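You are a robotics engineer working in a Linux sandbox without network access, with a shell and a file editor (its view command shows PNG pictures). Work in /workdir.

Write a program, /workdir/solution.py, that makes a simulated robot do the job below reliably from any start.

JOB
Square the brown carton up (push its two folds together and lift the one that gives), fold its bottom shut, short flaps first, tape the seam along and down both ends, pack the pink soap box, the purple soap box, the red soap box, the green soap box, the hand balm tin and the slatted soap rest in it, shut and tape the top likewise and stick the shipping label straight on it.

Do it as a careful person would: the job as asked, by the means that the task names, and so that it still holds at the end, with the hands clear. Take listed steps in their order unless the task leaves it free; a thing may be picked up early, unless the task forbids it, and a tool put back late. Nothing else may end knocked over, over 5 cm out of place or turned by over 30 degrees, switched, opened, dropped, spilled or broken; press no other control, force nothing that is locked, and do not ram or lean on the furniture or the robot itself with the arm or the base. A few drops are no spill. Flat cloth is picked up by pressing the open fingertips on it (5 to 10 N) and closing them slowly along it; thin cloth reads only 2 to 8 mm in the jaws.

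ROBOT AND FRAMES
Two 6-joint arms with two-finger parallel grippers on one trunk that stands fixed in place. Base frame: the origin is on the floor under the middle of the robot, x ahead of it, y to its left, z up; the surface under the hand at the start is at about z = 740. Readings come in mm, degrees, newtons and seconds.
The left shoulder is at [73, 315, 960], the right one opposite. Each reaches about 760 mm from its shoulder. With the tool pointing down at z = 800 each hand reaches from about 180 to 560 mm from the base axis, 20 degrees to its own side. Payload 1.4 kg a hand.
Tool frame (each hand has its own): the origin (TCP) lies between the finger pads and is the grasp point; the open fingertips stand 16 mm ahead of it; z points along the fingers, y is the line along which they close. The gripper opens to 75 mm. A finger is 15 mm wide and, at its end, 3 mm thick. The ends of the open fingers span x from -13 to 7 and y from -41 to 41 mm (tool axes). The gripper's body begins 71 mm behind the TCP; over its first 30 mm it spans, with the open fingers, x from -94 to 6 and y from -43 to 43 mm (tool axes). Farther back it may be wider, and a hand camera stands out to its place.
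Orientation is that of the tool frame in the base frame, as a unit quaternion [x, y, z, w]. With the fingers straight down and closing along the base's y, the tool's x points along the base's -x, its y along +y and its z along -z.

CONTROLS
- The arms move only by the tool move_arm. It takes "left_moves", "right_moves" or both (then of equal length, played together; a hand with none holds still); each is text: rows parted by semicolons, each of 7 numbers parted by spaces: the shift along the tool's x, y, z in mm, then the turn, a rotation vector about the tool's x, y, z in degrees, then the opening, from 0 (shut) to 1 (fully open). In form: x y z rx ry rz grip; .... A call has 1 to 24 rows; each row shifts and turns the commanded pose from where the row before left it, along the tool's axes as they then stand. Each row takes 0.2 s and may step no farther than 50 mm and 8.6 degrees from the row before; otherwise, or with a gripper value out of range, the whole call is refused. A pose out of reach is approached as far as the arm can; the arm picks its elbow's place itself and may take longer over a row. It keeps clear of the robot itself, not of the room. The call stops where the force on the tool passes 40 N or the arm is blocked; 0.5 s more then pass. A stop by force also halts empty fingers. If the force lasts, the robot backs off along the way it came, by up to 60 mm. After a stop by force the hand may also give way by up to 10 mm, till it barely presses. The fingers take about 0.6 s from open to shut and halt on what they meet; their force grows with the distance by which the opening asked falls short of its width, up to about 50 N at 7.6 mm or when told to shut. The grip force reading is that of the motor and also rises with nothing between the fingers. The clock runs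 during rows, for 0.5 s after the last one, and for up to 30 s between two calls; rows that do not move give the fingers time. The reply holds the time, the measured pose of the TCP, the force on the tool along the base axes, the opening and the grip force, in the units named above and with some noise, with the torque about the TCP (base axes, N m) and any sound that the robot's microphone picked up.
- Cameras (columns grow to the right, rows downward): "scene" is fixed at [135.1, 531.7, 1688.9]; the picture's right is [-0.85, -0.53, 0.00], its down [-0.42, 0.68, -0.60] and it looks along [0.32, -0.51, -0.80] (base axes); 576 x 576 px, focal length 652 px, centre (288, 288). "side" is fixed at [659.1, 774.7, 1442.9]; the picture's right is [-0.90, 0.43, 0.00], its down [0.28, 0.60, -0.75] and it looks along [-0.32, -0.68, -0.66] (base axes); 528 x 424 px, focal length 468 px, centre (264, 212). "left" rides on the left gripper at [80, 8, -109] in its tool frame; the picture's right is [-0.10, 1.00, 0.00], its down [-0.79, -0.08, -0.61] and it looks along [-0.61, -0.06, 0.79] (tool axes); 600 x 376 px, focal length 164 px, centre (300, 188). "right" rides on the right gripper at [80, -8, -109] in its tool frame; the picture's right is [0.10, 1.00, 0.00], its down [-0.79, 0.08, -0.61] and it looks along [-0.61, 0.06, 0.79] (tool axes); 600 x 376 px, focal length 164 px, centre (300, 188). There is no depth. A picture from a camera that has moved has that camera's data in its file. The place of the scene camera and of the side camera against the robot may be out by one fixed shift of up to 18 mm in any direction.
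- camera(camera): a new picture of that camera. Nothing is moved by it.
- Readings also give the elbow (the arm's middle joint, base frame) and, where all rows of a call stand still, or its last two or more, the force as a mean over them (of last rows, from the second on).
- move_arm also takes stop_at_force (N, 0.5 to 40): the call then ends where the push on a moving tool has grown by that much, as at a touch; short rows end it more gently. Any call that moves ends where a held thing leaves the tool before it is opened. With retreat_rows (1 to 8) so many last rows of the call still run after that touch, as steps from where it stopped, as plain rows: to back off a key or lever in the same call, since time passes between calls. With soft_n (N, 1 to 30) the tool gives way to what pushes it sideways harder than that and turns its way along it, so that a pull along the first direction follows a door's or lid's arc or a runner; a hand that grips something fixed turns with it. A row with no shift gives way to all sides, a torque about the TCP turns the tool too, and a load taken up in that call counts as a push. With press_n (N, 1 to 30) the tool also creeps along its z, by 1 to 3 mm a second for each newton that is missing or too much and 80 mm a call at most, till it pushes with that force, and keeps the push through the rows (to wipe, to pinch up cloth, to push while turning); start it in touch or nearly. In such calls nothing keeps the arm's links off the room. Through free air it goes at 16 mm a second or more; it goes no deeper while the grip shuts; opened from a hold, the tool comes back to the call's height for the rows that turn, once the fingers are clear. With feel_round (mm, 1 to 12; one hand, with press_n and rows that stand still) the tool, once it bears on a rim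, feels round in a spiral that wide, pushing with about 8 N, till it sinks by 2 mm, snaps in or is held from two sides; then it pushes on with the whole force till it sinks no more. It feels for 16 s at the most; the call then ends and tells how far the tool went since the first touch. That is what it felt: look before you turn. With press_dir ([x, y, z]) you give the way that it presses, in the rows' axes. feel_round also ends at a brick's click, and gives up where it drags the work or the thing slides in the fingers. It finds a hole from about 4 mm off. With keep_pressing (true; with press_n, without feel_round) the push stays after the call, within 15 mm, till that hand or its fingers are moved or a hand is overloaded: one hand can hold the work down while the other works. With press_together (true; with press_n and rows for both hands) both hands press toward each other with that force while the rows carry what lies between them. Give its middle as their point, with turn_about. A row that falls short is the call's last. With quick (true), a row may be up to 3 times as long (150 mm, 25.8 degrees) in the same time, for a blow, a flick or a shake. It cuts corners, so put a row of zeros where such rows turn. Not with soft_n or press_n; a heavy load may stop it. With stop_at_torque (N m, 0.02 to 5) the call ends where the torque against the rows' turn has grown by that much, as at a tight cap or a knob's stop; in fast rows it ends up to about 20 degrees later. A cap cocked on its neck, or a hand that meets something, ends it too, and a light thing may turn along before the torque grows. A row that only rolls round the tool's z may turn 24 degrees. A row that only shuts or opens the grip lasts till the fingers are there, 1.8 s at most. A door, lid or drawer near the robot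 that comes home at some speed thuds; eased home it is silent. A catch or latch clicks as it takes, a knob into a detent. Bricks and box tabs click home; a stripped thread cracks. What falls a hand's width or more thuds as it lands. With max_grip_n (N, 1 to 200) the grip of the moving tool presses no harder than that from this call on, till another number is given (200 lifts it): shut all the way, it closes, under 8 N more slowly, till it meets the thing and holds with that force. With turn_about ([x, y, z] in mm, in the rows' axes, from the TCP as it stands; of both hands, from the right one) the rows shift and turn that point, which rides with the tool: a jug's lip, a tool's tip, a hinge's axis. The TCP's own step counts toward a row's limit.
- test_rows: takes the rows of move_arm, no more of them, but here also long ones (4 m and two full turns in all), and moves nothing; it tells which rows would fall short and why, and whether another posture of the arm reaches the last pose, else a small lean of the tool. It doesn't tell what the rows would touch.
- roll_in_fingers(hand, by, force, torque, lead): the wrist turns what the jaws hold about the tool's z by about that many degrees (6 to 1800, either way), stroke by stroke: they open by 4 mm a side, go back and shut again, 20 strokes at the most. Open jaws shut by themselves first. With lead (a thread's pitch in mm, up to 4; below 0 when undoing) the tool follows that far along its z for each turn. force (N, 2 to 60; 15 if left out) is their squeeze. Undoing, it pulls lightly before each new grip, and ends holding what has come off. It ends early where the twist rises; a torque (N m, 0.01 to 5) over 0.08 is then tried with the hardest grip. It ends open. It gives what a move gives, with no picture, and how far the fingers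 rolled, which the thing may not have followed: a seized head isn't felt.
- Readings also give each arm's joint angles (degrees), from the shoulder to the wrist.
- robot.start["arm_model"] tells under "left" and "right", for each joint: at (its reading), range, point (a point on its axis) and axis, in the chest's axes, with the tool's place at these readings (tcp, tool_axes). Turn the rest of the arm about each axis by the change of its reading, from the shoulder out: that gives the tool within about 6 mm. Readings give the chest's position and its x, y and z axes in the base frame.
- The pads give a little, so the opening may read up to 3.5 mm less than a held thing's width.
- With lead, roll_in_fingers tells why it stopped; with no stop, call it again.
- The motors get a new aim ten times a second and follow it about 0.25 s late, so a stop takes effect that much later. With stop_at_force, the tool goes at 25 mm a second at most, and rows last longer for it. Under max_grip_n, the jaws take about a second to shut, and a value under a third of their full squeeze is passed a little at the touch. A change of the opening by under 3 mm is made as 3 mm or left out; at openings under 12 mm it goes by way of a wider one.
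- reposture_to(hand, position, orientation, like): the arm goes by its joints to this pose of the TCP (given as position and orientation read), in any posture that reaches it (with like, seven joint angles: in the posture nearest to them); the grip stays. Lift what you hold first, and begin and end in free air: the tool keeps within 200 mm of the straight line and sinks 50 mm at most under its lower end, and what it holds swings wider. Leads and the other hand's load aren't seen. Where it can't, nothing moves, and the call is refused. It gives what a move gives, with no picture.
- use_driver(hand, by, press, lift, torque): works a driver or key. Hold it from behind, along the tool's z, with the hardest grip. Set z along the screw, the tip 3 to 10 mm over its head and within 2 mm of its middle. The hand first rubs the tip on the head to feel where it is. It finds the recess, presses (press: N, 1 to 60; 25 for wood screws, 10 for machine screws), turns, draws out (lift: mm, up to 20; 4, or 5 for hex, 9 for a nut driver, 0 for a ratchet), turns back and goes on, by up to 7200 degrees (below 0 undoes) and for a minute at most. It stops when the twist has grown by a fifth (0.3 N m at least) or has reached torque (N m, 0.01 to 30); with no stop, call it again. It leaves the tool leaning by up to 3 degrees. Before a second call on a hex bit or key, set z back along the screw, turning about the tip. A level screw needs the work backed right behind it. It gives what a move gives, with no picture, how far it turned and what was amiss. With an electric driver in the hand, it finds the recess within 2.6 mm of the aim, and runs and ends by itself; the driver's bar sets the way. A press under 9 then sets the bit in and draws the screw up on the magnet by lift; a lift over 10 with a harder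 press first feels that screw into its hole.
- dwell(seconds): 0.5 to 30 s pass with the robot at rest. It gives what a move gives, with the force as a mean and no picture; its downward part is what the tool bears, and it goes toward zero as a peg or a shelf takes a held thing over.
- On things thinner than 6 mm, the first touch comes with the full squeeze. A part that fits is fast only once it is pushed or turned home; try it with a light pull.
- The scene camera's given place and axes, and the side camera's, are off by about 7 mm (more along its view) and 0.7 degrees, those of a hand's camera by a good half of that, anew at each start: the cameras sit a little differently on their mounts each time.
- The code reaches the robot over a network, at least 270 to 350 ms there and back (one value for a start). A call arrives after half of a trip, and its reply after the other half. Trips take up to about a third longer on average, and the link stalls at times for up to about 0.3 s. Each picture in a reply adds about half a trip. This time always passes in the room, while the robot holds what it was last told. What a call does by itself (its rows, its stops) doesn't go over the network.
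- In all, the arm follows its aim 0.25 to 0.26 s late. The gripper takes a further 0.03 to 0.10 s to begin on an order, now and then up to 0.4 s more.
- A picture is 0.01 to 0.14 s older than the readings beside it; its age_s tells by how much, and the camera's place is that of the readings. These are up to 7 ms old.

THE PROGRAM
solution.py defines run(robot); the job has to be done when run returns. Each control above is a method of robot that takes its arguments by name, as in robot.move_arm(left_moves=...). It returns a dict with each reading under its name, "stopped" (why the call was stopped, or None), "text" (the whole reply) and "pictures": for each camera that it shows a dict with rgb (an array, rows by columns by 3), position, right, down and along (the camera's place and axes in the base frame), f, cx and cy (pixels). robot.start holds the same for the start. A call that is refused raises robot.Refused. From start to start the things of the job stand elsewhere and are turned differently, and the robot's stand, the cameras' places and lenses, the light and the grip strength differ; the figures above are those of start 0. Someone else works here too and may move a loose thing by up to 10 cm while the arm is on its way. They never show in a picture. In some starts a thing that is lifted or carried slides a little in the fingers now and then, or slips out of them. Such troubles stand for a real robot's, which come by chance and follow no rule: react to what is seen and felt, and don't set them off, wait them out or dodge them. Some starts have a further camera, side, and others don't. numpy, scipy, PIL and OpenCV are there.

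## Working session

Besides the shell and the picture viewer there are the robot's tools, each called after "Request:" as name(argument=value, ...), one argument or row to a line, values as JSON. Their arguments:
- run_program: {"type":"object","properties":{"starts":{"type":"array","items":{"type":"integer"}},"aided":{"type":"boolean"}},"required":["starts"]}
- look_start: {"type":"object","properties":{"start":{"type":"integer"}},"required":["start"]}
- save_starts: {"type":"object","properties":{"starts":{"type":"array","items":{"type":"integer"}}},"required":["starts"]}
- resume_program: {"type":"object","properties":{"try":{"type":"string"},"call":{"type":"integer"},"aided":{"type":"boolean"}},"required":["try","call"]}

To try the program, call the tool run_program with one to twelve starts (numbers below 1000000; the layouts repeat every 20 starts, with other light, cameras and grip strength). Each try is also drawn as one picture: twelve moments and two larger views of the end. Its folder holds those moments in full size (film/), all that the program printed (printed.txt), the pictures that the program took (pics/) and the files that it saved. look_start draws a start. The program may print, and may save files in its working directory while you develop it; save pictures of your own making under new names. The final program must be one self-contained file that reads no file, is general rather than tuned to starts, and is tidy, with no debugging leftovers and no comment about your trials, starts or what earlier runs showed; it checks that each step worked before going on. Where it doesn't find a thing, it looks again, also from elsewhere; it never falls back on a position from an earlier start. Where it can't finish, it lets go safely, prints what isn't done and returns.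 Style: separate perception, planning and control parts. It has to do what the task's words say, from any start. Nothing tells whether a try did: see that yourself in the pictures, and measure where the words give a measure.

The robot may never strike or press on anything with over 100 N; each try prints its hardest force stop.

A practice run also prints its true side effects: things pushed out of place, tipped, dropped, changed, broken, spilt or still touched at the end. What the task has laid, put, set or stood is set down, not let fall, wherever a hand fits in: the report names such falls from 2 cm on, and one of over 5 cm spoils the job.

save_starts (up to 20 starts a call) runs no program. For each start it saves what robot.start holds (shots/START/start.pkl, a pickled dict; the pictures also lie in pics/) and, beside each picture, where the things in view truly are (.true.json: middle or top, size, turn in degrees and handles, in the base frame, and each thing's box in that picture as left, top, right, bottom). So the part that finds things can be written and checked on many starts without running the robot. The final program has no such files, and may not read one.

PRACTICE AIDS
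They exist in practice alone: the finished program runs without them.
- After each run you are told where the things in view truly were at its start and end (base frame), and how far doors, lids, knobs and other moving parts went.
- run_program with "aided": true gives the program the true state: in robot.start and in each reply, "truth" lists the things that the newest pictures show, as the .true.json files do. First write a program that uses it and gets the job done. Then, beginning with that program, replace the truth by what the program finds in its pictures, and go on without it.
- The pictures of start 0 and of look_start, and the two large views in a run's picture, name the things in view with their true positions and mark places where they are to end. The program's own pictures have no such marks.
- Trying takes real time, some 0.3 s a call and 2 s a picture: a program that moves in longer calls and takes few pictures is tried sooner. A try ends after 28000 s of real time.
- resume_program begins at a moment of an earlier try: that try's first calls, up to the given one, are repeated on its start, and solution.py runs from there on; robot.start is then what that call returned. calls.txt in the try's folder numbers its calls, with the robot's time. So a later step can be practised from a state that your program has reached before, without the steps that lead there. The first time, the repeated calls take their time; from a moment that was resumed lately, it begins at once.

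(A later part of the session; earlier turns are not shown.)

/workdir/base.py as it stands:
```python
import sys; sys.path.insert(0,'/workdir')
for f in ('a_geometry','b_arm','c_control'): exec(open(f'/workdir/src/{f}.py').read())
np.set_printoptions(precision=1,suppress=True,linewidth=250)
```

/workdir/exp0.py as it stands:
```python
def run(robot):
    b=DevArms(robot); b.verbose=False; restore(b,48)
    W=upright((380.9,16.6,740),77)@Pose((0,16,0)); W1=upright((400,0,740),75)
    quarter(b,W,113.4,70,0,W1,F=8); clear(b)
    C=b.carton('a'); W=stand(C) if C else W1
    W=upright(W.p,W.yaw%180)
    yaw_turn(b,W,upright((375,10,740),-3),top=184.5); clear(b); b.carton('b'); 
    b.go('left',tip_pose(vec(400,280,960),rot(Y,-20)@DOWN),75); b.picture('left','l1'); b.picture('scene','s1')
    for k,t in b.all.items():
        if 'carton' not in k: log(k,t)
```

```bash
cd /workdir && ls && wc -l src/*.py lib1.py exp0.py tools.py dry.py base.py
```

```text
__pycache__
base.py
dry.py
exp.py
exp0.py
kin.py
lg
lib1.py
mk
old
pics
runs
sh
shots
solution.py
src
start0
tmp
tools.py
   90 src/a_geometry.py
  109 src/b_arm.py
   81 src/c_control.py
   58 src/y_dev.py
  190 lib1.py
   10 exp0.py
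   48 tools.py
   37 dry.py
    3 base.py
  626 total
```

```bash
cd /workdir && cat src/a_geometry.py src/b_arm.py src/c_control.py src/y_dev.py; cat mk lg sh dry.py base.py
```

```text
import numpy as np
import cv2
from scipy import ndimage
from scipy.optimize import least_squares
from scipy.spatial.transform import Rotation

# --------------------------------------------------------------------------------------
# Geometry (mm, degrees, newtons; base frame unless said otherwise)
# --------------------------------------------------------------------------------------
X, Y, Z = np.eye(3)
SIDE = {"left": 1, "right": -1}
HANDS = tuple(SIDE)


def vec(*v):
    return np.array(v, float)


def unit(v):
    return np.asarray(v, float) / np.linalg.norm(v)


def sin(deg):
    return np.sin(np.radians(deg))


def cos(deg):
    return np.cos(np.radians(deg))


def wrap(deg, period=360.0):
    return (deg + period / 2) % period - period / 2


def rot(axis, deg):
    return cv2.Rodrigues(unit(axis) * np.radians(deg))[0]


def rotvec(R):
    return np.degrees(Rotation.from_matrix(R).as_rotvec())


def from_rotvec(v):
    return cv2.Rodrigues(np.radians(np.asarray(v, float)))[0]


def heading(v):
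    return np.degrees(np.arctan2(v[1], v[0]))


DOWN = np.diag([-1.0, 1.0, -1.0])


class Pose:
    """A rigid placement. pose @ other chains two of them, pose(x, y, z) places a point."""

    def __init__(self, p=(0, 0, 0), R=None):
        self.p = np.array(p, float)
        self.R = np.eye(3) if R is None else np.array(R, float)

    def __matmul__(self, other):
        return Pose(self.p + self.R @ other.p, self.R @ other.R)

    def __call__(self, *point):
        return self.apply(vec(*point))

    def apply(self, points):
        return np.asarray(points, float) @ self.R.T + self.p

    def inv(self):
        return Pose(-self.R.T @ self.p, self.R.T)

    def shifted(self, by):
        return Pose(self.p + by, self.R)

    def turned(self, R, about):
        return Pose(about + R @ (self.p - about), R @ self.R)

    def toward(self, other, part):
        turn = from_rotvec(rotvec(self.R.T @ other.R) * part)
        return Pose(self.p + (other.p - self.p) * part, self.R @ turn)

    @property
    def yaw(self):
        return heading(self.R[:, 0])


def upright(p, yaw):
    return Pose(p, rot(Z, yaw))


# --------------------------------------------------------------------------------------
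# The arms' build
# --------------------------------------------------------------------------------------
UPPER_ARM, FOREARM, FOREARM_RISE, WRIST_LINK = 264.0, 245.0, 60.0, 74.0
TCP_FROM_WRIST = vec(44, 0, 166)
FINGERTIP = 16.0
FULL_OPENING = 75.0
# azimuth, shoulder, elbow, wrist pitch, wrist swing, roll
JOINT_LOW = vec(-140, -88, 2, -86, -88, -118)
JOINT_HIGH = vec(140, 118, 175, 86, 88, 118)
JOINT_STIFFNESS = vec(300, 300, 300, 15, 14, 11)
TOOL_AT_ZERO = np.array([[0, 0, 1], [0, 1, 0], [-1, 0, 0]], float)


def arm_base(hand):
    return vec(60, 300 * SIDE[hand], 960)


def joints_for(hand, pose):
    """The joint angles that give this tool pose, or None beyond the arm's length."""
    wrist = pose.apply(-TCP_FROM_WRIST) - arm_base(hand)
    azimuth = heading(wrist)
    R = rot(Z, -azimuth) @ pose.R
    swing = np.degrees(np.arcsin(np.clip(R[1, 2], -1, 1)))
    pitch = heading((R[0, 2], -R[2, 2]))
    out = np.hypot(*wrist[:2]) - 20 - WRIST_LINK * cos(pitch)
    up = wrist[2] + WRIST_LINK * sin(pitch)
    fore, span = np.hypot(FOREARM, FOREARM_RISE), np.hypot(out, up)
    if not 40 < span < UPPER_ARM + fore - 3:
        return None
    bend = np.arccos((UPPER_ARM ** 2 + span ** 2 - fore ** 2) / (2 * UPPER_ARM * span))
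    upper = heading((out, up)) + np.degrees(bend)
    lower = heading((out - UPPER_ARM * cos(upper), up - UPPER_ARM * sin(upper)))
    lower -= heading((FOREARM, FOREARM_RISE))
    roll = heading(((rot(Y, pitch) @ rot(Z, swing) @ TOOL_AT_ZERO).T @ R)[:, 0])
    return vec(azimuth, 90 - upper, upper - lower, pitch + lower, swing, roll)


def arm_chain(hand, q):
    """The tool pose, and a point and the direction of each joint's axis."""
    frame = Pose(arm_base(hand))
    links = ((vec(0, 0, 0), Z, q[0]), (vec(20, 0, 0), Y, q[1] - 90), (vec(UPPER_ARM, 0, 0), Y, q[2]),
             (vec(FOREARM, 0, FOREARM_RISE), Y, q[3]), (vec(WRIST_LINK, 0, 0), Z, q[4]),
             (vec(0, 0, 0), X, q[5]))
    points, axes = [], []
    for offset, axis, angle in links:
        frame = frame @ Pose(offset, rot(axis, angle))
        points.append(frame.p)
        axes.append(frame.R @ axis)
    return frame @ Pose(R=TOOL_AT_ZERO) @ Pose(TCP_FROM_WRIST), np.array(points), np.array(axes)


def joint_margin(hand, pose):
    """Degrees left to the nearest joint stop; below zero where the pose is out of reach."""
    q = joints_for(hand, pose)
    return -99.0 if q is None else min((q - JOINT_LOW).min(), (JOINT_HIGH - q).min())


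def under_load(hand, pose, *loads):
    """What to command so that the soft arm rests at pose while it exerts loads: (force, point)."""
    q = joints_for(hand, pose)
    if q is None:
        return pose
    _, points, axes = arm_chain(hand, q)
    torque = sum(np.cross(axes, at - points) @ np.asarray(force, float) for force, at in loads) / 1000
    return arm_chain(hand, q + np.degrees(torque / JOINT_STIFFNESS))[0]


def tip_pose(point, R):
    """The tool pose that puts the middle between the fingertips at this point."""
    return Pose(point - FINGERTIP * R[:, 2], R)


def hand_balls(opening):
    """Balls (x, y, z, radius) in the tool frame that cover a hand with its camera."""
    balls = [(80, 0, -109, 24), (45, 0, -109, 9), (15, 0, -109, 9), (-44, 0, -120, 33), (-44, 0, -160, 36)]
    balls += [(x, y, -86, 18) for x in (-79, -56, -32, -9) for y in (-28, 0, 28)]
    for side in (1, -1):
        for x, y, z, r in ((2, 1.5, 13, 3), (-7, 1.5, 13, 3), (1, 3, 0, 6), (-11, 3, 0, 6), (-2, 6, -20, 9),
                           (-22, 6, -20, 9), (-5, 11, -44, 13), (-32, 11, -44, 13), (-8, 12, -62, 13),
                           (-45, 12, -62, 13), (-82, 10, -64, 12)):
            balls.append((x, side * (opening / 2 + y), z, r))
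    return np.array(balls, float)


def arm_balls(hand, pose, opening):
    """Balls in the base frame that cover the hand, the wrist and the forearm."""
    balls = hand_balls(opening)
    balls[:, :3] = pose.apply(balls[:, :3])
    q = joints_for(hand, pose)
    if q is None:
        return balls
    _, points, axes = arm_chain(hand, q)
    wrist = [(*(points[4] + 58 * axes[4]), 42), (*points[3], 48), (*points[2], 55)]
    fore = [(*(points[2] + (points[3] - points[2]) * part), 42) for part in (0.25, 0.5, 0.75)]
    return np.vstack([balls, wrist, fore])


def box_gap(balls, centre, size):
    """The least distance between the balls and a box; centre is the box's pose."""
    beyond = np.abs(centre.inv().apply(balls[:, :3])) - np.asarray(size) / 2
    distance = np.linalg.norm(np.maximum(beyond, 0), axis=1) + np.minimum(beyond.max(axis=1), 0)
    return (distance - balls[:, 3]).min()


def ball_gap(a, b):
    return (np.linalg.norm(a[:, None, :3] - b[None, :, :3], axis=2) - a[:, None, 3] - b[None, :, 3]).min()


# --------------------------------------------------------------------------------------
# Control
# --------------------------------------------------------------------------------------
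class Trouble(Exception):
    """A step didn't work."""


class Arms:
    """Moves the hands through poses in the base frame and keeps their readings."""

    def __init__(self, robot):
        self.robot = robot
        self.reading = robot.start
        self.aim = {hand: self.pose(hand) for hand in HANDS}
        self.opening = {hand: min(self.width(hand), FULL_OPENING) for hand in HANDS}

    def pose(self, hand):
        turn = Rotation.from_quat(self.reading[hand + "_orientation"])
        return Pose(self.reading[hand + "_position"], turn.as_matrix())

    def tip(self, hand):
        return self.pose(hand)(0, 0, FINGERTIP)

    def force(self, hand):
        return vec(*self.reading[hand + "_ft_force"])

    def width(self, hand):
        return self.reading[hand + "_gripper_width"]

    def move(self, ways, openings=None, step=40.0, turn=8.0, **options):
        """Leads each hand through its list of poses, in time with the other. False if it was stopped."""
        ways = {hand: [way] if isinstance(way, Pose) else list(way) for hand, way in ways.items()}
        self.opening.update(openings or {})
        rows = {hand: [] for hand in ways}
        last = {hand: self.aim[hand] for hand in ways}
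        for goals in zip(*ways.values()):
            legs = [(hand, last[hand], goal) for hand, goal in zip(ways, goals)]
            count = max(max(np.linalg.norm(b.p - a.p) / step, np.linalg.norm(rotvec(a.R.T @ b.R)) / turn)
                        for _, a, b in legs)
            count = max(1, int(np.ceil(count - 1e-6)))
            for hand, a, b in legs:
                rows[hand] += [a.toward(b, (i + 1) / count) for i in range(count)]
                last[hand] = b
        for first in range(0, len(next(iter(rows.values()))), 24):
            moves = {hand + "_moves": self._rows(hand, rows[hand][first:first + 24]) for hand in ways}
            self._take(self.robot.move_arm(**moves, **options))
            if self.reading["stopped"] or "out of reach" in self.reading["text"]:
                self.resync(*ways)
                return False
        return True

    def go(self, hand, way, opening=None, **options):
        return self.move({hand: way}, None if opening is None else {hand: opening}, **options)

    def grip(self, hand, opening, **options):
        self.go(hand, self.aim[hand], opening, **options)
        return self.width(hand)

    def dwell(self, seconds):
        self._take(self.robot.dwell(seconds=seconds))

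    def resync(self, *hands):
        """Takes where the hands are for what they were told: true after a stop and in free air."""
        for hand in hands:
            self.aim[hand] = self.pose(hand)

    def picture(self, camera):
        return self.robot.camera(camera=camera)["pictures"][camera]

    def _take(self, reading):
        self.reading = reading

    def _rows(self, hand, poses):
        rows = []
        for pose in poses:
            leg = self.aim[hand].inv() @ pose
            rows.append(" ".join(f"{v:.4f}" for v in (*leg.p, *rotvec(leg.R), self.opening[hand] / FULL_OPENING)))
            self.aim[hand] = pose
        return ";".join(rows)


import pickle, time, traceback
np.set_printoptions(precision=1,suppress=True,linewidth=250)
LOG=None
def log(*a):
    global LOG
    if LOG is None: LOG=open('log.txt','w')
    print(*a,file=LOG,flush=True)
class DevArms(Arms):
    n=0; verbose=True; truth=None; npic=0
    def __init__(s,robot):
        super().__init__(robot); s.truth={t['name']:t for t in robot.start.get('truth',[])}; s.all=dict(s.truth)
    def _take(s,r):
        s.reading=r; s.n+=1
        with open('rec.pkl','ab') as f: pickle.dump(dict(n=s.n,aim={h:(s.aim[h].p,s.aim[h].R) for h in HANDS},**{k:v for k,v in r.items() if k not in('pictures','truth')}),f)
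        extra=[l for l in r['text'].split('\n') if not l.startswith(('time_s','left_','right_','chest','stops so far','left joints','right joints'))]
        if s.verbose:
            for h in s.moved: s.show(h)
        if extra: log(f'   TEXT[{s.n}]',[e[:200] for e in extra])
    moved=HANDS
    def show(s,h,tag=''):
        P=s.pose(h); A=s.aim[h]
        log(f"[{s.n}]{tag} {h[0]} t={s.reading['time_s']} p={P.p} e={P.p-A.p} r={rotvec(P.R@A.R.T)} F={s.force(h)} w={s.width(h)}")
    def move(s,ways,*a,**k):
        s.moved=list(ways)
        for h,w in ways.items():
            for P in ([w] if isinstance(w,Pose) else w):
                if joint_margin(h,P)<0: log('   !!UNREACHABLE',h,P.p,joints_for(h,P))
        return super().move(ways,*a,**k)
    def dwell(s,t): s.moved=HANDS; super().dwell(t)
    def picture(s,c,name=None):
        r=s.robot.camera(camera=c); s.n+=1; s.npic+=1
        s.truth={t['name']:t for t in r.get('truth',[])}; s.all.update(s.truth)
        name=name or f'p{s.n:03d}_{c}'
        pickle.dump(dict(r,state={k:v for k,v in s.reading.items() if k not in('pictures','truth')}),open(name+'.pkl','wb'))
        return r['pictures'][c]
    def see(s,name=None,c='scene'):
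        s.picture(c,name); T=s.truth
        log(f'   [{s.n}] carton',name or '',' '.join((''.join(w[0] for w in k[13:].split()).upper() or 'pose')+'='+str(round(v['now']) if 'now' in v else (v.get('centre'),v.get('yaw'),v.get('tilt'))) for k,v in sorted(T.items()) if 'carton' in k and 'inside' not in k))
    def carton(s,name=None,c='scene',more=()):
        """true carton pose (x: bottom->top, y: to left wall, z: to back wall) and a compact log"""
        s.picture(c,name); T=dict(s.truth)
        for k in more: s.picture(k,name and name+k[:2]); T.update(s.truth)
        A=[];B=[]
        W={'front':(0,-81.7),'back':(0,81.7),'left':(111.7,0),'right':(-111.7,0)}
        for w,(y,z) in W.items():
            t=T.get('brown carton' if w=='front' else f'brown carton {w} wall')
            if t: A.append((0,y,z)); B.append(t['centre'])
            for e,k in (('bottom',-1),('top',1)):
                t=T.get(f'brown carton {w} {e} flap')
                if t: A.append((k*(46.5 if y else 50.5),y,z)); B.append(t['pivot'])
        A=np.array(A,float);B=np.array(B,float); C=None; txt=''
        if len(A)>=3:
            R=Rotation.align_vectors(B-B.mean(0),A-A.mean(0))[0].as_matrix(); C=Pose(B.mean(0)-R@A.mean(0),R)
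            txt=f"p={C.p} yaw={wrap(heading(R[:,1])-90):.1f} th={heading((-R[2,0],R[2,2]))and np.degrees(np.arctan2(-R[2,0],R[2,2])):.0f} roll={np.degrees(np.arcsin(R[2,1])):.0f} res={np.abs(C.apply(A)-B).max():.0f}"
        s.flaps={''.join(w[0] for w in k[13:].split()).upper():v['now'] for k,v in sorted(T.items()) if 'carton' in k and 'now' in v}
        log(f'   [{s.n}] carton',name or '',txt,' '.join(f'{k}={v:.0f}' for k,v in s.flaps.items() if abs(v)>=1 and k not in('BW','RW')))
        return C
#!/bin/bash
cd /workdir; cat src/a_geometry.py src/b_arm.py src/c_control.py src/y_dev.py ${1:-exp.py} > solution.py; python3 -m py_compile solution.py
#!/bin/bash
d=$(ls -d /workdir/runs/* | tail -1); [ -n "$1" ] && d=$(ls -d /workdir/runs/$(printf %03d $1)_*)
echo $d; sed 's/ q=[^]]*]//; s/  */ /g' $d/log.txt | cut -c1-240
#!/usr/bin/env python3
import sys,glob
sys.path.insert(0,'/workdir')
from tools import *
n=int(sorted(glob.glob('/workdir/runs/*'))[-1].split('/')[-1][:3])
a=sys.argv[1:]
kw=dict(x.split('=') for x in a if '=' in x); names=[x for x in a if '=' not in x]
sheet(int(kw.get('run',n)),names,int(kw.get('c',4)),float(kw.get('s',.8)),box=eval(kw['box']) if 'box' in kw else None)
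"""dry run of solution.py: python3 dry.py RUN [CALL]  (perfect arms, no contacts)"""
import sys,os,pickle,glob,numpy as np
sys.path.insert(0,'/workdir')
from scipy.spatial.transform import Rotation as Rot
import tools
def recs(run):
    F=open(glob.glob(f'/workdir/runs/{int(run):03d}_*')[0]+'/rec.pkl','rb'); o=[]
    while True:
        try: o.append(pickle.load(F))
        except EOFError: return o
class Fake:
    class Refused(Exception): pass
    def __init__(s,st): s.start=dict({k:v for k,v in st.items() if k not in('n','aim')},text='',stopped=None); s.r=dict(s.start); s.trace=[]
    def move_arm(s,left_moves=None,right_moves=None,**k):
        r=dict(s.r); rows={}
        for h,m in(('left',left_moves),('right',right_moves)):
            if m: rows[h]=[np.array(x.split(),float) for x in m.split(';')]
        for i in range(len(next(iter(rows.values())))):
            for h in rows:
                v=rows[h][i]; R=Rot.from_quat(r[h+'_orientation'])
                r[h+'_position']=r[h+'_position']+R.apply(v[:3]); r[h+'_orientation']=(R*Rot.from_rotvec(np.radians(v[3:6]))).as_quat(); r[h+'_gripper_width']=v[6]*75
            r['time_s']=round(r['time_s']+.2,1); s.trace.append(dict(r))
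        s.r=r; return r
    def dwell(s,seconds): return s.r
    def camera(s,camera): return {'pictures':{camera:None}}
if __name__=='__main__':
    R=recs(sys.argv[1]); st=R[-1] if len(sys.argv)<3 else [r for r in R if r['n']<=int(sys.argv[2])][-1]
    os.makedirs('/workdir/tmp/dry',exist_ok=True); os.chdir('/workdir/tmp/dry')
    G={}; exec(open('/workdir/solution.py').read(),G); f=Fake(st); G['run'](f)
    for l in open('log.txt'):
        if not l.startswith(('[','   TEXT')) and 'carton' not in l: print(l.rstrip())
    gaps=[];mm=[]
    for r in f.trace:
        P={h:G['Pose'](r[h+'_position'],Rot.from_quat(r[h+'_orientation']).as_matrix()) for h in('left','right')}
        B={h:G['arm_balls'](h,P[h],r[h+'_gripper_width']) for h in P}
        gaps.append((round(G['ball_gap'](B['left'],B['right'])),r['time_s'])); mm.append((round(min(G['joint_margin'](h,P[h]) for h in P)),r['time_s']))
    print('min arm gap',min(gaps),'min joint margin',min(mm),'time',r['time_s'])
import sys; sys.path.insert(0,'/workdir')
for f in ('a_geometry','b_arm','c_control'): exec(open(f'/workdir/src/{f}.py').read())
np.set_printoptions(precision=1,suppress=True,linewidth=250)
```

```bash
cd /workdir && cat lib1.py; cat tools.py; cat exp0.py
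```

```text
def stand(C):
    """level frame on the table under a standing carton; x across the seam"""
    return upright((*C.p[:2],740),wrap(heading(C.R[:,1])-90,180))
def yaw_turn(b,W0,W1,top=261):
    best=[]
    for h in HANDS:
      for k in (1,-1):
        for turn in (wrap(W1.yaw-W0.yaw),wrap(W1.yaw-W0.yaw+180)):
          for fin in (90,-90):
            for tilt in (-30,-15,0,15,30):
                L=tip_pose(vec(k*81.7,0,top-35),rot(X,tilt)@rot(Z,fin)@DOWN)
                way=[upright(W0.p+(W1.p-W0.p)*t+Z*up,W0.yaw+turn*t)@L for t,up in ((0,55),(0,0),(0,15),(.33,15),(.66,15),(1,15),(1,0),(1,55))]
                best.append((round(min(joint_margin(h,P) for P in way)-abs(turn)/20-abs(tilt)/10,1),h,k,turn,fin,tilt,way))
    best.sort(key=lambda r:-r[0]); log("opts",[r[:6] for r in best[:4]])
    h,way=best[0][1],best[0][-1]
    b.go(h,[way[0].shifted(Z*20),way[1]],50); b.grip(h,0); b.go(h,way[2:7],step=20); b.grip(h,40); b.go(h,way[7])
def long_T(W,h,a,r,hz,F=0,lean=45):
    s=SIDE[h]; R=W.R@rot(Z,-90)@rot(Y,-(s>0)*14*(90-a)/90)@rot(X,-s*lean)@rot(Z,-s*90)@DOWN
    out=vec(s*cos(a),0,sin(a)); along=vec(-s*sin(a),0,cos(a))
    pt=W.apply(vec(s*81.7,0,hz)+r*along+3.5*out)
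    return under_load(h,Pose(pt-R@vec(7,0,16),R),(-F*(W.R@out),pt))
def fold_long(b,W,hz):
    b.move({h:long_T(W,h,-50,110,hz) for h in HANDS},{h:50 for h in HANDS})
    b.move({h:long_T(W,h,-30,60,hz) for h in HANDS})
    b.move({h:[long_T(W,h,a,52,hz,F=max(0,min(a,50))/10) for a in np.arange(0,91,15.)]+[long_T(W,h,92,52,hz,F=7)] for h in HANDS},step=15); b.carton('l1')
    b.move({h:[long_T(W,h,a,52,hz) for a in (80,60,40,20)]+[long_T(W,h,-20,110,hz)] for h in HANDS},step=20)
GUN_COM=vec(124,10,0); ROLLER=vec(232,-32,0)
def gun_aim(G,T,*loads): return under_load('right',G@T,(4.8*Z,G.apply(GUN_COM)),*loads)
NAT=Pose((20,0,-4),DOWN); FLIP=Pose((45,0,-4),rot(Y,-25)@np.diag([1.,-1,-1]))
def gun_truth(b,c='scene',name=None):
    b.picture(c,name); t=b.truth.get('red tape gun'); log('   gun',t and {k:t[k] for k in('centre','yaw','tilt','handles')}); return t
def take_gun(b,G,T):
    P=G@T; b.go('right',[P.shifted(Z*150),P.shifted(Z*60)],65); b.go('right',P,step=20); b.grip('right',0)
    b.go('right',[gun_aim(G,T),gun_aim(G.shifted(Z*30),T),gun_aim(G.shifted(Z*110),T)],step=25)
def lay_gun(b,G,T):
    b.go('right',[gun_aim(G.shifted(Z*110),T),gun_aim(G.shifted(Z*15),T)]); b.go('right',[gun_aim(G,T),G@T],step=7); b.grip('right',65); b.go('right',(G@T).shifted(Z*110))
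OUTLINE=np.array([(7,0,16)]+[(-13-81*t,0,16-71*t) for t in np.linspace(0,1,40)])
def flap_push(V,h,half,hz,a,lean,tau,r=54,ahead=0,gap=0):
    """V: y toward the left flap. Hand pose that holds flap at angle a"""
    s=SIDE[h]; R=V.R@rot(Y,-ahead)@rot(X,-s*lean)@rot(Z,-s*90)@DOWN
    out=V.R@vec(0,s*cos(a),sin(a)); along=V.R@vec(0,-s*sin(a),cos(a))
    pts=(OUTLINE-(-3,0,16))@R.T; rad=pts@along+r
    i=np.argmin(np.where(rad<=81,pts@out,1e9))
    tip=V(0,s*half,hz)+r*along+(3.5+gap-pts[i]@out)*out
    F=tau*1000*np.interp(a,(0,15,22,45),(0,1,1,.7))/rad[i]
    return under_load(h,Pose(tip-R@vec(-3,0,16),R),(-F*out,tip+pts[i]))
def fold_short(b,W,hz,top):
    lean=lambda a:np.interp(a,(25,60,120,160),(12,30,30,12))
    T=lambda h,a,tau=.35,**k:flap_push(W,h,111.7,hz,a,lean(a),tau,ahead=np.interp(a,(20,60),(10,0)),**k)
    b.move({h:T(h,0,gap=35).shifted(Z*15) for h in HANDS},{h:50 for h in HANDS})
    b.move({h:T(h,0,gap=20) for h in HANDS})
    b.move({h:[T(h,a) for a in np.arange(0,41,5.)] for h in HANDS},step=10); b.carton('s40')
    b.move({h:[T(h,a) for a in np.linspace(50,top,9)] for h in HANDS},step=15); b.carton('s1')
    b.move({h:[T(h,a,0) for a in np.linspace(top-15,45,5)]+[T(h,20,0,gap=20).shifted(Z*50)] for h in HANDS},step=25)
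def fold_long(b,W,hz):
    V=W@upright((0,0,0),-90)
    lean=lambda a:np.interp(a,(20,60),(27,45))
    T=lambda h,a,tau=.48,**k:flap_push(V,h,81.7,hz,a,lean(a),tau,ahead=(h=='left')*np.interp(a,(20,80),(16,0)),**k)
    b.move({h:T(h,0,gap=45).shifted(Z*20) for h in HANDS},{h:50 for h in HANDS})
    b.move({h:T(h,0,gap=28) for h in HANDS})
    for A in (np.arange(-5,21,5.),np.arange(25,41,5.),np.arange(50,91,10.)):
        b.move({h:[T(h,a) for a in A] for h in HANDS},step=10); b.carton(f'l{A[-1]:.0f}')
    b.move({h:[T(h,a,0) for a in (75,55,35)]+[T(h,20,0,gap=40)] for h in HANDS},step=25)
def clear(b): b.move({h:tip_pose(vec(330,SIDE[h]*220,1040),rot(Y,-15)@DOWN) for h in HANDS})
def flap_angle(V,h,half,hz,pose):
    p=V.inv().apply(pose.apply(OUTLINE)); u,v=half-SIDE[h]*p[:,1],p[:,2]-hz; rad=np.hypot(u,v)
    ang=np.degrees(np.arctan2(u,v)+np.arcsin(3.5/rad)); ok=rad<=max(81,rad.min()); i=np.argmax(np.where(ok,ang,-999))
    return ang[i],rad[i]
def flap_pose(V,h,half,hz,a,lean,F,r=56,ahead=0,gap=0):
    s=SIDE[h]; R=V.R@rot(Y,-ahead)@rot(X,-s*lean)@rot(Z,-s*90)@DOWN
    out=V.R@vec(0,s*cos(a),sin(a)); along=V.R@vec(0,-s*sin(a),cos(a))
    pts=(OUTLINE-(-3,0,16))@R.T; rad=pts@along+r
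    i=np.argmin(np.where(rad<=81,pts@out,1e9))
    tip=V(0,s*half,hz)+r*along+(3.5+gap-pts[i]@out)*out
    return under_load(h,Pose(tip-R@vec(-3,0,16),R),(-F*out,tip+pts[i]))
def fold_pair(b,V,half,hz,top,lean,ahead,Fmax=13):
    T=lambda h,a,F=0,**k:flap_pose(V,h,half,hz,a,lean(a),F,ahead=ahead(h,a),**k)
    b.move({h:T(h,0,gap=45).shifted(Z*15) for h in HANDS},{h:50 for h in HANDS})
    b.move({h:T(h,0,gap=22) for h in HANDS})
    a,F=0,3
    for i in range(20):
        goal=min(a+(14 if a<45 else 22),top)
        b.move({h:[T(h,(a+goal)/2,F),T(h,goal,F)] for h in HANDS},step=15)
        m=np.array([flap_angle(V,h,half,hz,b.pose(h)) for h in HANDS]); a=m[:,0].mean()
        log(f'goal {goal:.0f} F {F:.1f} meas',m.ravel()); b.carton()
        F=np.clip(F+.4*np.radians(goal-a)*m[:,1].mean(),0,Fmax)
        if a>top-4 or (F>=Fmax and a>top-15): break
    return T
def fold_long(b,W,hz):
    T=fold_pair(b,W@upright((0,0,0),-90),81.7,hz,100,lambda a:np.interp(a,(20,60),(27,45)),lambda h,a:(h=='left')*np.interp(a,(20,80),(16,0)))
    b.move({h:[T(h,a) for a in (75,55,35)]+[T(h,20,gap=40)] for h in HANDS},step=25)
def fold_pair(b,V,half,hz,angles,lean,ahead,r=62,most=42):
    T=lambda h,a,**k:flap_pose(V,h,half,hz,a,lean(a),0,r=r,ahead=ahead(h,a),**k)
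    b.move({h:T(h,0,gap=45).shifted(Z*15) for h in HANDS},{h:50 for h in HANDS})
    b.move({h:T(h,0,gap=22) for h in HANDS})
    lead={h:np.zeros(3) for h in HANDS}; last=0
    tip=lambda P:P(-8,0,16)
    for a in angles:
        lead={h:rot(V.R[:,0],SIDE[h]*(a-last))@lead[h] for h in HANDS}
        b.move({h:[T(h,x).shifted(lead[h]) for x in np.linspace(last,a,3)[1:]] for h in HANDS},step=15); last=a
        m=np.array([flap_angle(V,h,half,hz,b.pose(h)) for h in HANDS])
        log(f'goal {a:.0f} meas',m.ravel(),*[V.R.T@lead[h] for h in HANDS]); b.carton()
        for h in HANDS:
            lead[h]=lead[h]+(tip(T(h,a))-tip(b.pose(h)))
            lead[h]*=min(1,most/np.linalg.norm(lead[h]))
    return T
def fold_long(b,W,hz):
    T=fold_pair(b,W@upright((0,0,0),-90),81.7,hz,(15,27,35,42,55,70,85,97),lambda a:np.interp(a,(30,65),(27,45)),lambda h,a:(h=='left')*np.interp(a,(20,80),(16,0)))
    b.move({h:[T(h,a) for a in (75,55,35)]+[T(h,20,gap=40)] for h in HANDS},step=25)
def gun_at(W,y,z,lam,x=0):
    R=W.R@rot(X,-lam)@np.c_[-Z,-Y,-X]
    return Pose(W(x,y,z)-R@ROLLER,R)
def hold_both(W,z,F=0,y=55,lean=30,roll=0):
    R=W.R@rot(X,-lean)@rot(Z,-90)@DOWN; p=W(0,y,z)
    return under_load('left',Pose(p-R@vec(7,0,16),R),(-F*Z,p))
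def hold_side(W,z,F=0,y=0):
    R=W.R@rot(Y,40)@rot(Z,-90-90)@DOWN; p=W(58,y,z)
    return under_load('left',Pose(p-R@vec(7,0,16),R),(-F*Z,p))
def roller(b,W): return W.inv().apply((b.pose('right')@FLIP.inv()).apply(ROLLER))
def hold_side(W,z,F=0,y=0):
    R=W.R@rot(Y,35)@rot(X,-10)@rot(Z,-90)@DOWN; p=W(58,y,z)
    return under_load('left',Pose(p-R@vec(7,0,16),R),(-F*Z,p))
def restore(b,run,n=None):
    import glob
    F=open(glob.glob(f'/workdir/runs/{run:03d}_*')[0]+'/rec.pkl','rb')
    while True:
        try: r=pickle.load(F)
        except EOFError: break
        if n and r['n']>n: break
        b.aim={h:Pose(*r['aim'][h]) for h in HANDS}
def gun_true(b,W):
    t=b.all.get('red tape gun')
    if not t: return ''
    G=b.pose('right')@FLIP.inv(); h=vec(*t['handles'][0]); d=vec(*t['centre'])-h
    R=Rotation.align_vectors([unit(d),G.R[:,2]],[unit(vec(94.3,17.2,0)),Z],weights=[100,1])[0].as_matrix()
    L=W.inv()@Pose(h,R); Lr=W.inv()@G
    lam=lambda L:np.degrees(np.arctan2(-L.R[1,0],-L.R[2,0]))
    return f"true roller {L.apply(ROLLER)} blade {L(205,-5,0)[1:]} roll {L(125,21,0)[1:]} lam {lam(L):.0f} (read {lam(Lr):.0f})"
FLIP=Pose((45,0,-4),rot(Y,-15)@np.diag([1.,-1,-1]))
def fold_pair(b,V,half,hz,angles,lean,ahead,r=62,most=45,opening=50):
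    T=lambda h,a,**k:flap_pose(V,h,half,hz,a,lean(a),0,r=r,ahead=ahead(h,a),**k)
    b.move({h:T(h,0,gap=45).shifted(Z*15) for h in HANDS},{h:opening for h in HANDS})
    b.move({h:T(h,0,gap=22) for h in HANDS})
    lead={h:np.zeros(3) for h in HANDS}; last=0
    tip=lambda P:P(-8,0,16)
    for a in angles:
      for again in range(3):
        lead={h:rot(V.R[:,0],SIDE[h]*(a-last))@lead[h] for h in HANDS}
        b.move({h:[T(h,x).shifted(lead[h]) for x in np.linspace(last,a,3)[1:]] for h in HANDS},step=15); last=a
        m=np.array([flap_angle(V,h,half,hz,b.pose(h)) for h in HANDS])
        log(f'goal {a:.0f} meas',m.ravel(),*[V.R.T@lead[h] for h in HANDS]); b.carton()
        for h in HANDS:
            lead[h]=lead[h]+(tip(T(h,a))-tip(b.pose(h)))*(1 if a<45 else .7)
            lead[h]*=min(1,most/np.linalg.norm(lead[h]))
        if m[:,0].mean()>a-4 or not 30<a<50: break
    return T
def fold_long(b,W,hz):
    T=fold_pair(b,W@upright((0,0,0),-90),81.7,hz,(15,27,34,42,55,70,85,97),lambda a:np.interp(a,(30,65),(29,45)),lambda h,a:(h=='left')*np.interp(a,(20,80),(20,10)))
    b.dwell(8)
    b.move({h:[T(h,a) for a in (75,55,40)]+[T(h,30,gap=35)] for h in HANDS},step=25)
def unskew(b,*hands):
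    for h in hands or HANDS:
        if np.linalg.norm(b.aim[h].p-b.pose(h).p)>4: b.resync(h)
def yaw_turn(b,W0,W1,top=261,y=35,tilt=-35):
    h='left'; turn=wrap(W1.yaw-W0.yaw)
    L=tip_pose(vec(-81.7,y,top-33),rot(X,tilt)@rot(Z,-90)@DOWN)
    way=[upright(W0.p+(W1.p-W0.p)*t+Z*up,W0.yaw+turn*t)@L for t,up in ((0,50),(0,0),(0,15),(.33,15),(.66,15),(1,15),(1,0),(1,50))]
    log('yaw margin',min(joint_margin(h,P) for P in way))
    b.go(h,[way[0].shifted(Z*20),way[1]],50); b.grip(h,0); b.go(h,way[2:7],step=20); b.grip(h,40); b.go(h,way[7])
def quarter(b,W,z0,z1,far,goal,F=11,tag='q'):
    """W on the table under the grip point; x = squeeze axis. z0,z1 grip heights; turn top toward -y"""
    half=83.4
    def H(h,t,up,out=0,F=0):
        s=SIDE[h]; th=90*t; V=upright(W.p+(goal.p-W.p)*t,W.yaw+(goal.yaw-W.yaw)*t)
        z=z0*cos(th)+z1*sin(th)+up
        if h=='right': R=V.R@rot(X,th-50)@rot(Y,45)@np.c_[-Z,Y,X]; lead=vec(7,0,16)
        else: R=V.R@rot(Z,180)@rot(X,35)@rot(Y,45)@np.c_[-Z,Y,X]@rot(Z,-70); lead=min((vec(x,y,16) for x in (7,-13) for y in (3,-3)),key=lambda c:(R@c)@V.R[:,0])
        pt=V(s*(half+out),0,z)
        return under_load(h,Pose(pt-R@lead,R),(-s*F*V.R[:,0],pt))
    def both(L,**k): return b.move({h:[f(h) for f in L] for h in HANDS},**k)
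    def st(n,t,up):
        log(n,'F',*[W.R.T@b.force(h) for h in HANDS],'err',*[W.R.T@(b.tip(h)-H(h,t,up)(0,0,16)) for h in HANDS]); C=b.carton(tag+n); C and log('      axes',C.R[:,0]*10,C.R[:,1]*10)
    both([lambda h:H(h,0,110,50),lambda h:H(h,0,0,25)],openings={'left':0,'right':65}); b.resync(*HANDS)
    both([lambda h:H(h,0,0),lambda h:H(h,0,0,0,F)],step=10); st('0',0,0)
    both([lambda h:H(h,0,25,0,F)],step=7); st('1',0,25)
    up=lambda t:np.interp(t,(0,.2,.8,1),(25,40,40,25))
    both([(lambda h,t=t:H(h,t,up(t),0,F)) for t in np.linspace(0,.5,7)[1:]],step=20); st('2',.5,40)
    both([(lambda h,t=t:H(h,t,up(t),0,F)) for t in np.linspace(.5,1,7)[1:]],step=20); st('3',1,25)
    both([lambda h:H(h,1,0,0,F)],step=7); st('4',1,0)
    both([lambda h:H(h,1,0,3),lambda h:H(h,1,0,25)],step=10); both([lambda h:H(h,1,60,50)]); st('5',1,60)
import pickle, json, numpy as np, cv2
from PIL import Image
def load(n): return pickle.load(open(f'/workdir/shots/{n}/start.pkl','rb'))
def truth(n):
    d={}
    import glob
    for f in glob.glob(f'/workdir/shots/{n}/pics/*.true.json'):
        for t in json.load(open(f))['things']: d[t['name']]=t
    return d
def crop(img,box,s,out=None):
    if isinstance(img,str): img=np.array(Image.open(img).convert('RGB'))
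    c=img[box[1]:box[3],box[0]:box[2]]
    c=cv2.resize(c,None,fx=s,fy=s,interpolation=cv2.INTER_CUBIC)
    if out: Image.fromarray(c).save(out)
    return c
def grid(imgs,cols,out=None):
    h=max(i.shape[0] for i in imgs); w=max(i.shape[1] for i in imgs)
    rows=(len(imgs)+cols-1)//cols
    G=np.zeros((rows*h,cols*w,3),np.uint8)
    for k,i in enumerate(imgs):
        G[(k//cols)*h:(k//cols)*h+i.shape[0],(k%cols)*w:(k%cols)*w+i.shape[1]]=i
    if out: Image.fromarray(G).save(out)
    return G
def pk(run,name):
    import glob
    d=glob.glob(f'/workdir/runs/{int(run):03d}_*')[0]
    return pickle.load(open(f'{d}/{name}.pkl','rb'))
def pic(run,name): return next(iter(pk(run,name)['pictures'].values()))
def sheet(run,names,cols=3,s=1,out='/workdir/tmp/a.png',box=None):
    ims=[]
    for n in names:
        im=pic(run,n)['rgb']
        if box: im=im[box[1]:box[3],box[0]:box[2]]
        im=cv2.resize(im,None,fx=s,fy=s,interpolation=cv2.INTER_CUBIC).copy()
        cv2.putText(im,str(n),(5,18),0,0.6,(255,255,0),2); ims.append(im)
    grid(ims,cols,out)
def proj(pic,P):
    d=np.asarray(P,float)-np.array(pic['position']); z=d@np.array(pic['along'])
    return np.stack([pic['cx']+pic['f']*(d@np.array(pic['right']))/z,pic['cy']+pic['f']*(d@np.array(pic['down']))/z],-1)
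def ortho(pic,z,x0,x1,y0,y1,s=1.0):
    """top view at height z: up = +x, left = +y"""
    xs=np.arange(x1,x0,-1/s); ys=np.arange(y1,y0,-1/s)
    P=np.stack([*np.meshgrid(xs,ys,indexing='ij'),np.full((len(xs),len(ys)),z)],-1)
    uv=proj(pic,P).astype(np.float32)-.5
    im=cv2.remap(pic['rgb'],uv[...,0],uv[...,1],cv2.INTER_CUBIC).copy()
    for x in range(int(np.ceil(x0/100))*100,x1,100): cv2.line(im,(0,int((x1-x)*s)),(8,int((x1-x)*s)),(0,255,255),1); cv2.putText(im,str(x),(10,int((x1-x)*s)+4),0,.4,(0,255,255),1)
    for y in range(int(np.ceil(y0/100))*100,y1,100): cv2.line(im,(int((y1-y)*s),0),(int((y1-y)*s),8),(0,255,255),1); cv2.putText(im,str(y),(int((y1-y)*s)-14,20),0,.4,(0,255,255),1)
    return im
def run(robot):
    b=DevArms(robot); b.verbose=False; restore(b,48)
    W=upright((380.9,16.6,740),77)@Pose((0,16,0)); W1=upright((400,0,740),75)
    quarter(b,W,113.4,70,0,W1,F=8); clear(b)
    C=b.carton('a'); W=stand(C) if C else W1
    W=upright(W.p,W.yaw%180)
    yaw_turn(b,W,upright((375,10,740),-3),top=184.5); clear(b); b.carton('b'); 
    b.go('left',tip_pose(vec(400,280,960),rot(Y,-20)@DOWN),75); b.picture('left','l1'); b.picture('scene','s1')
    for k,t in b.all.items():
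        if 'carton' not in k: log(k,t)
```

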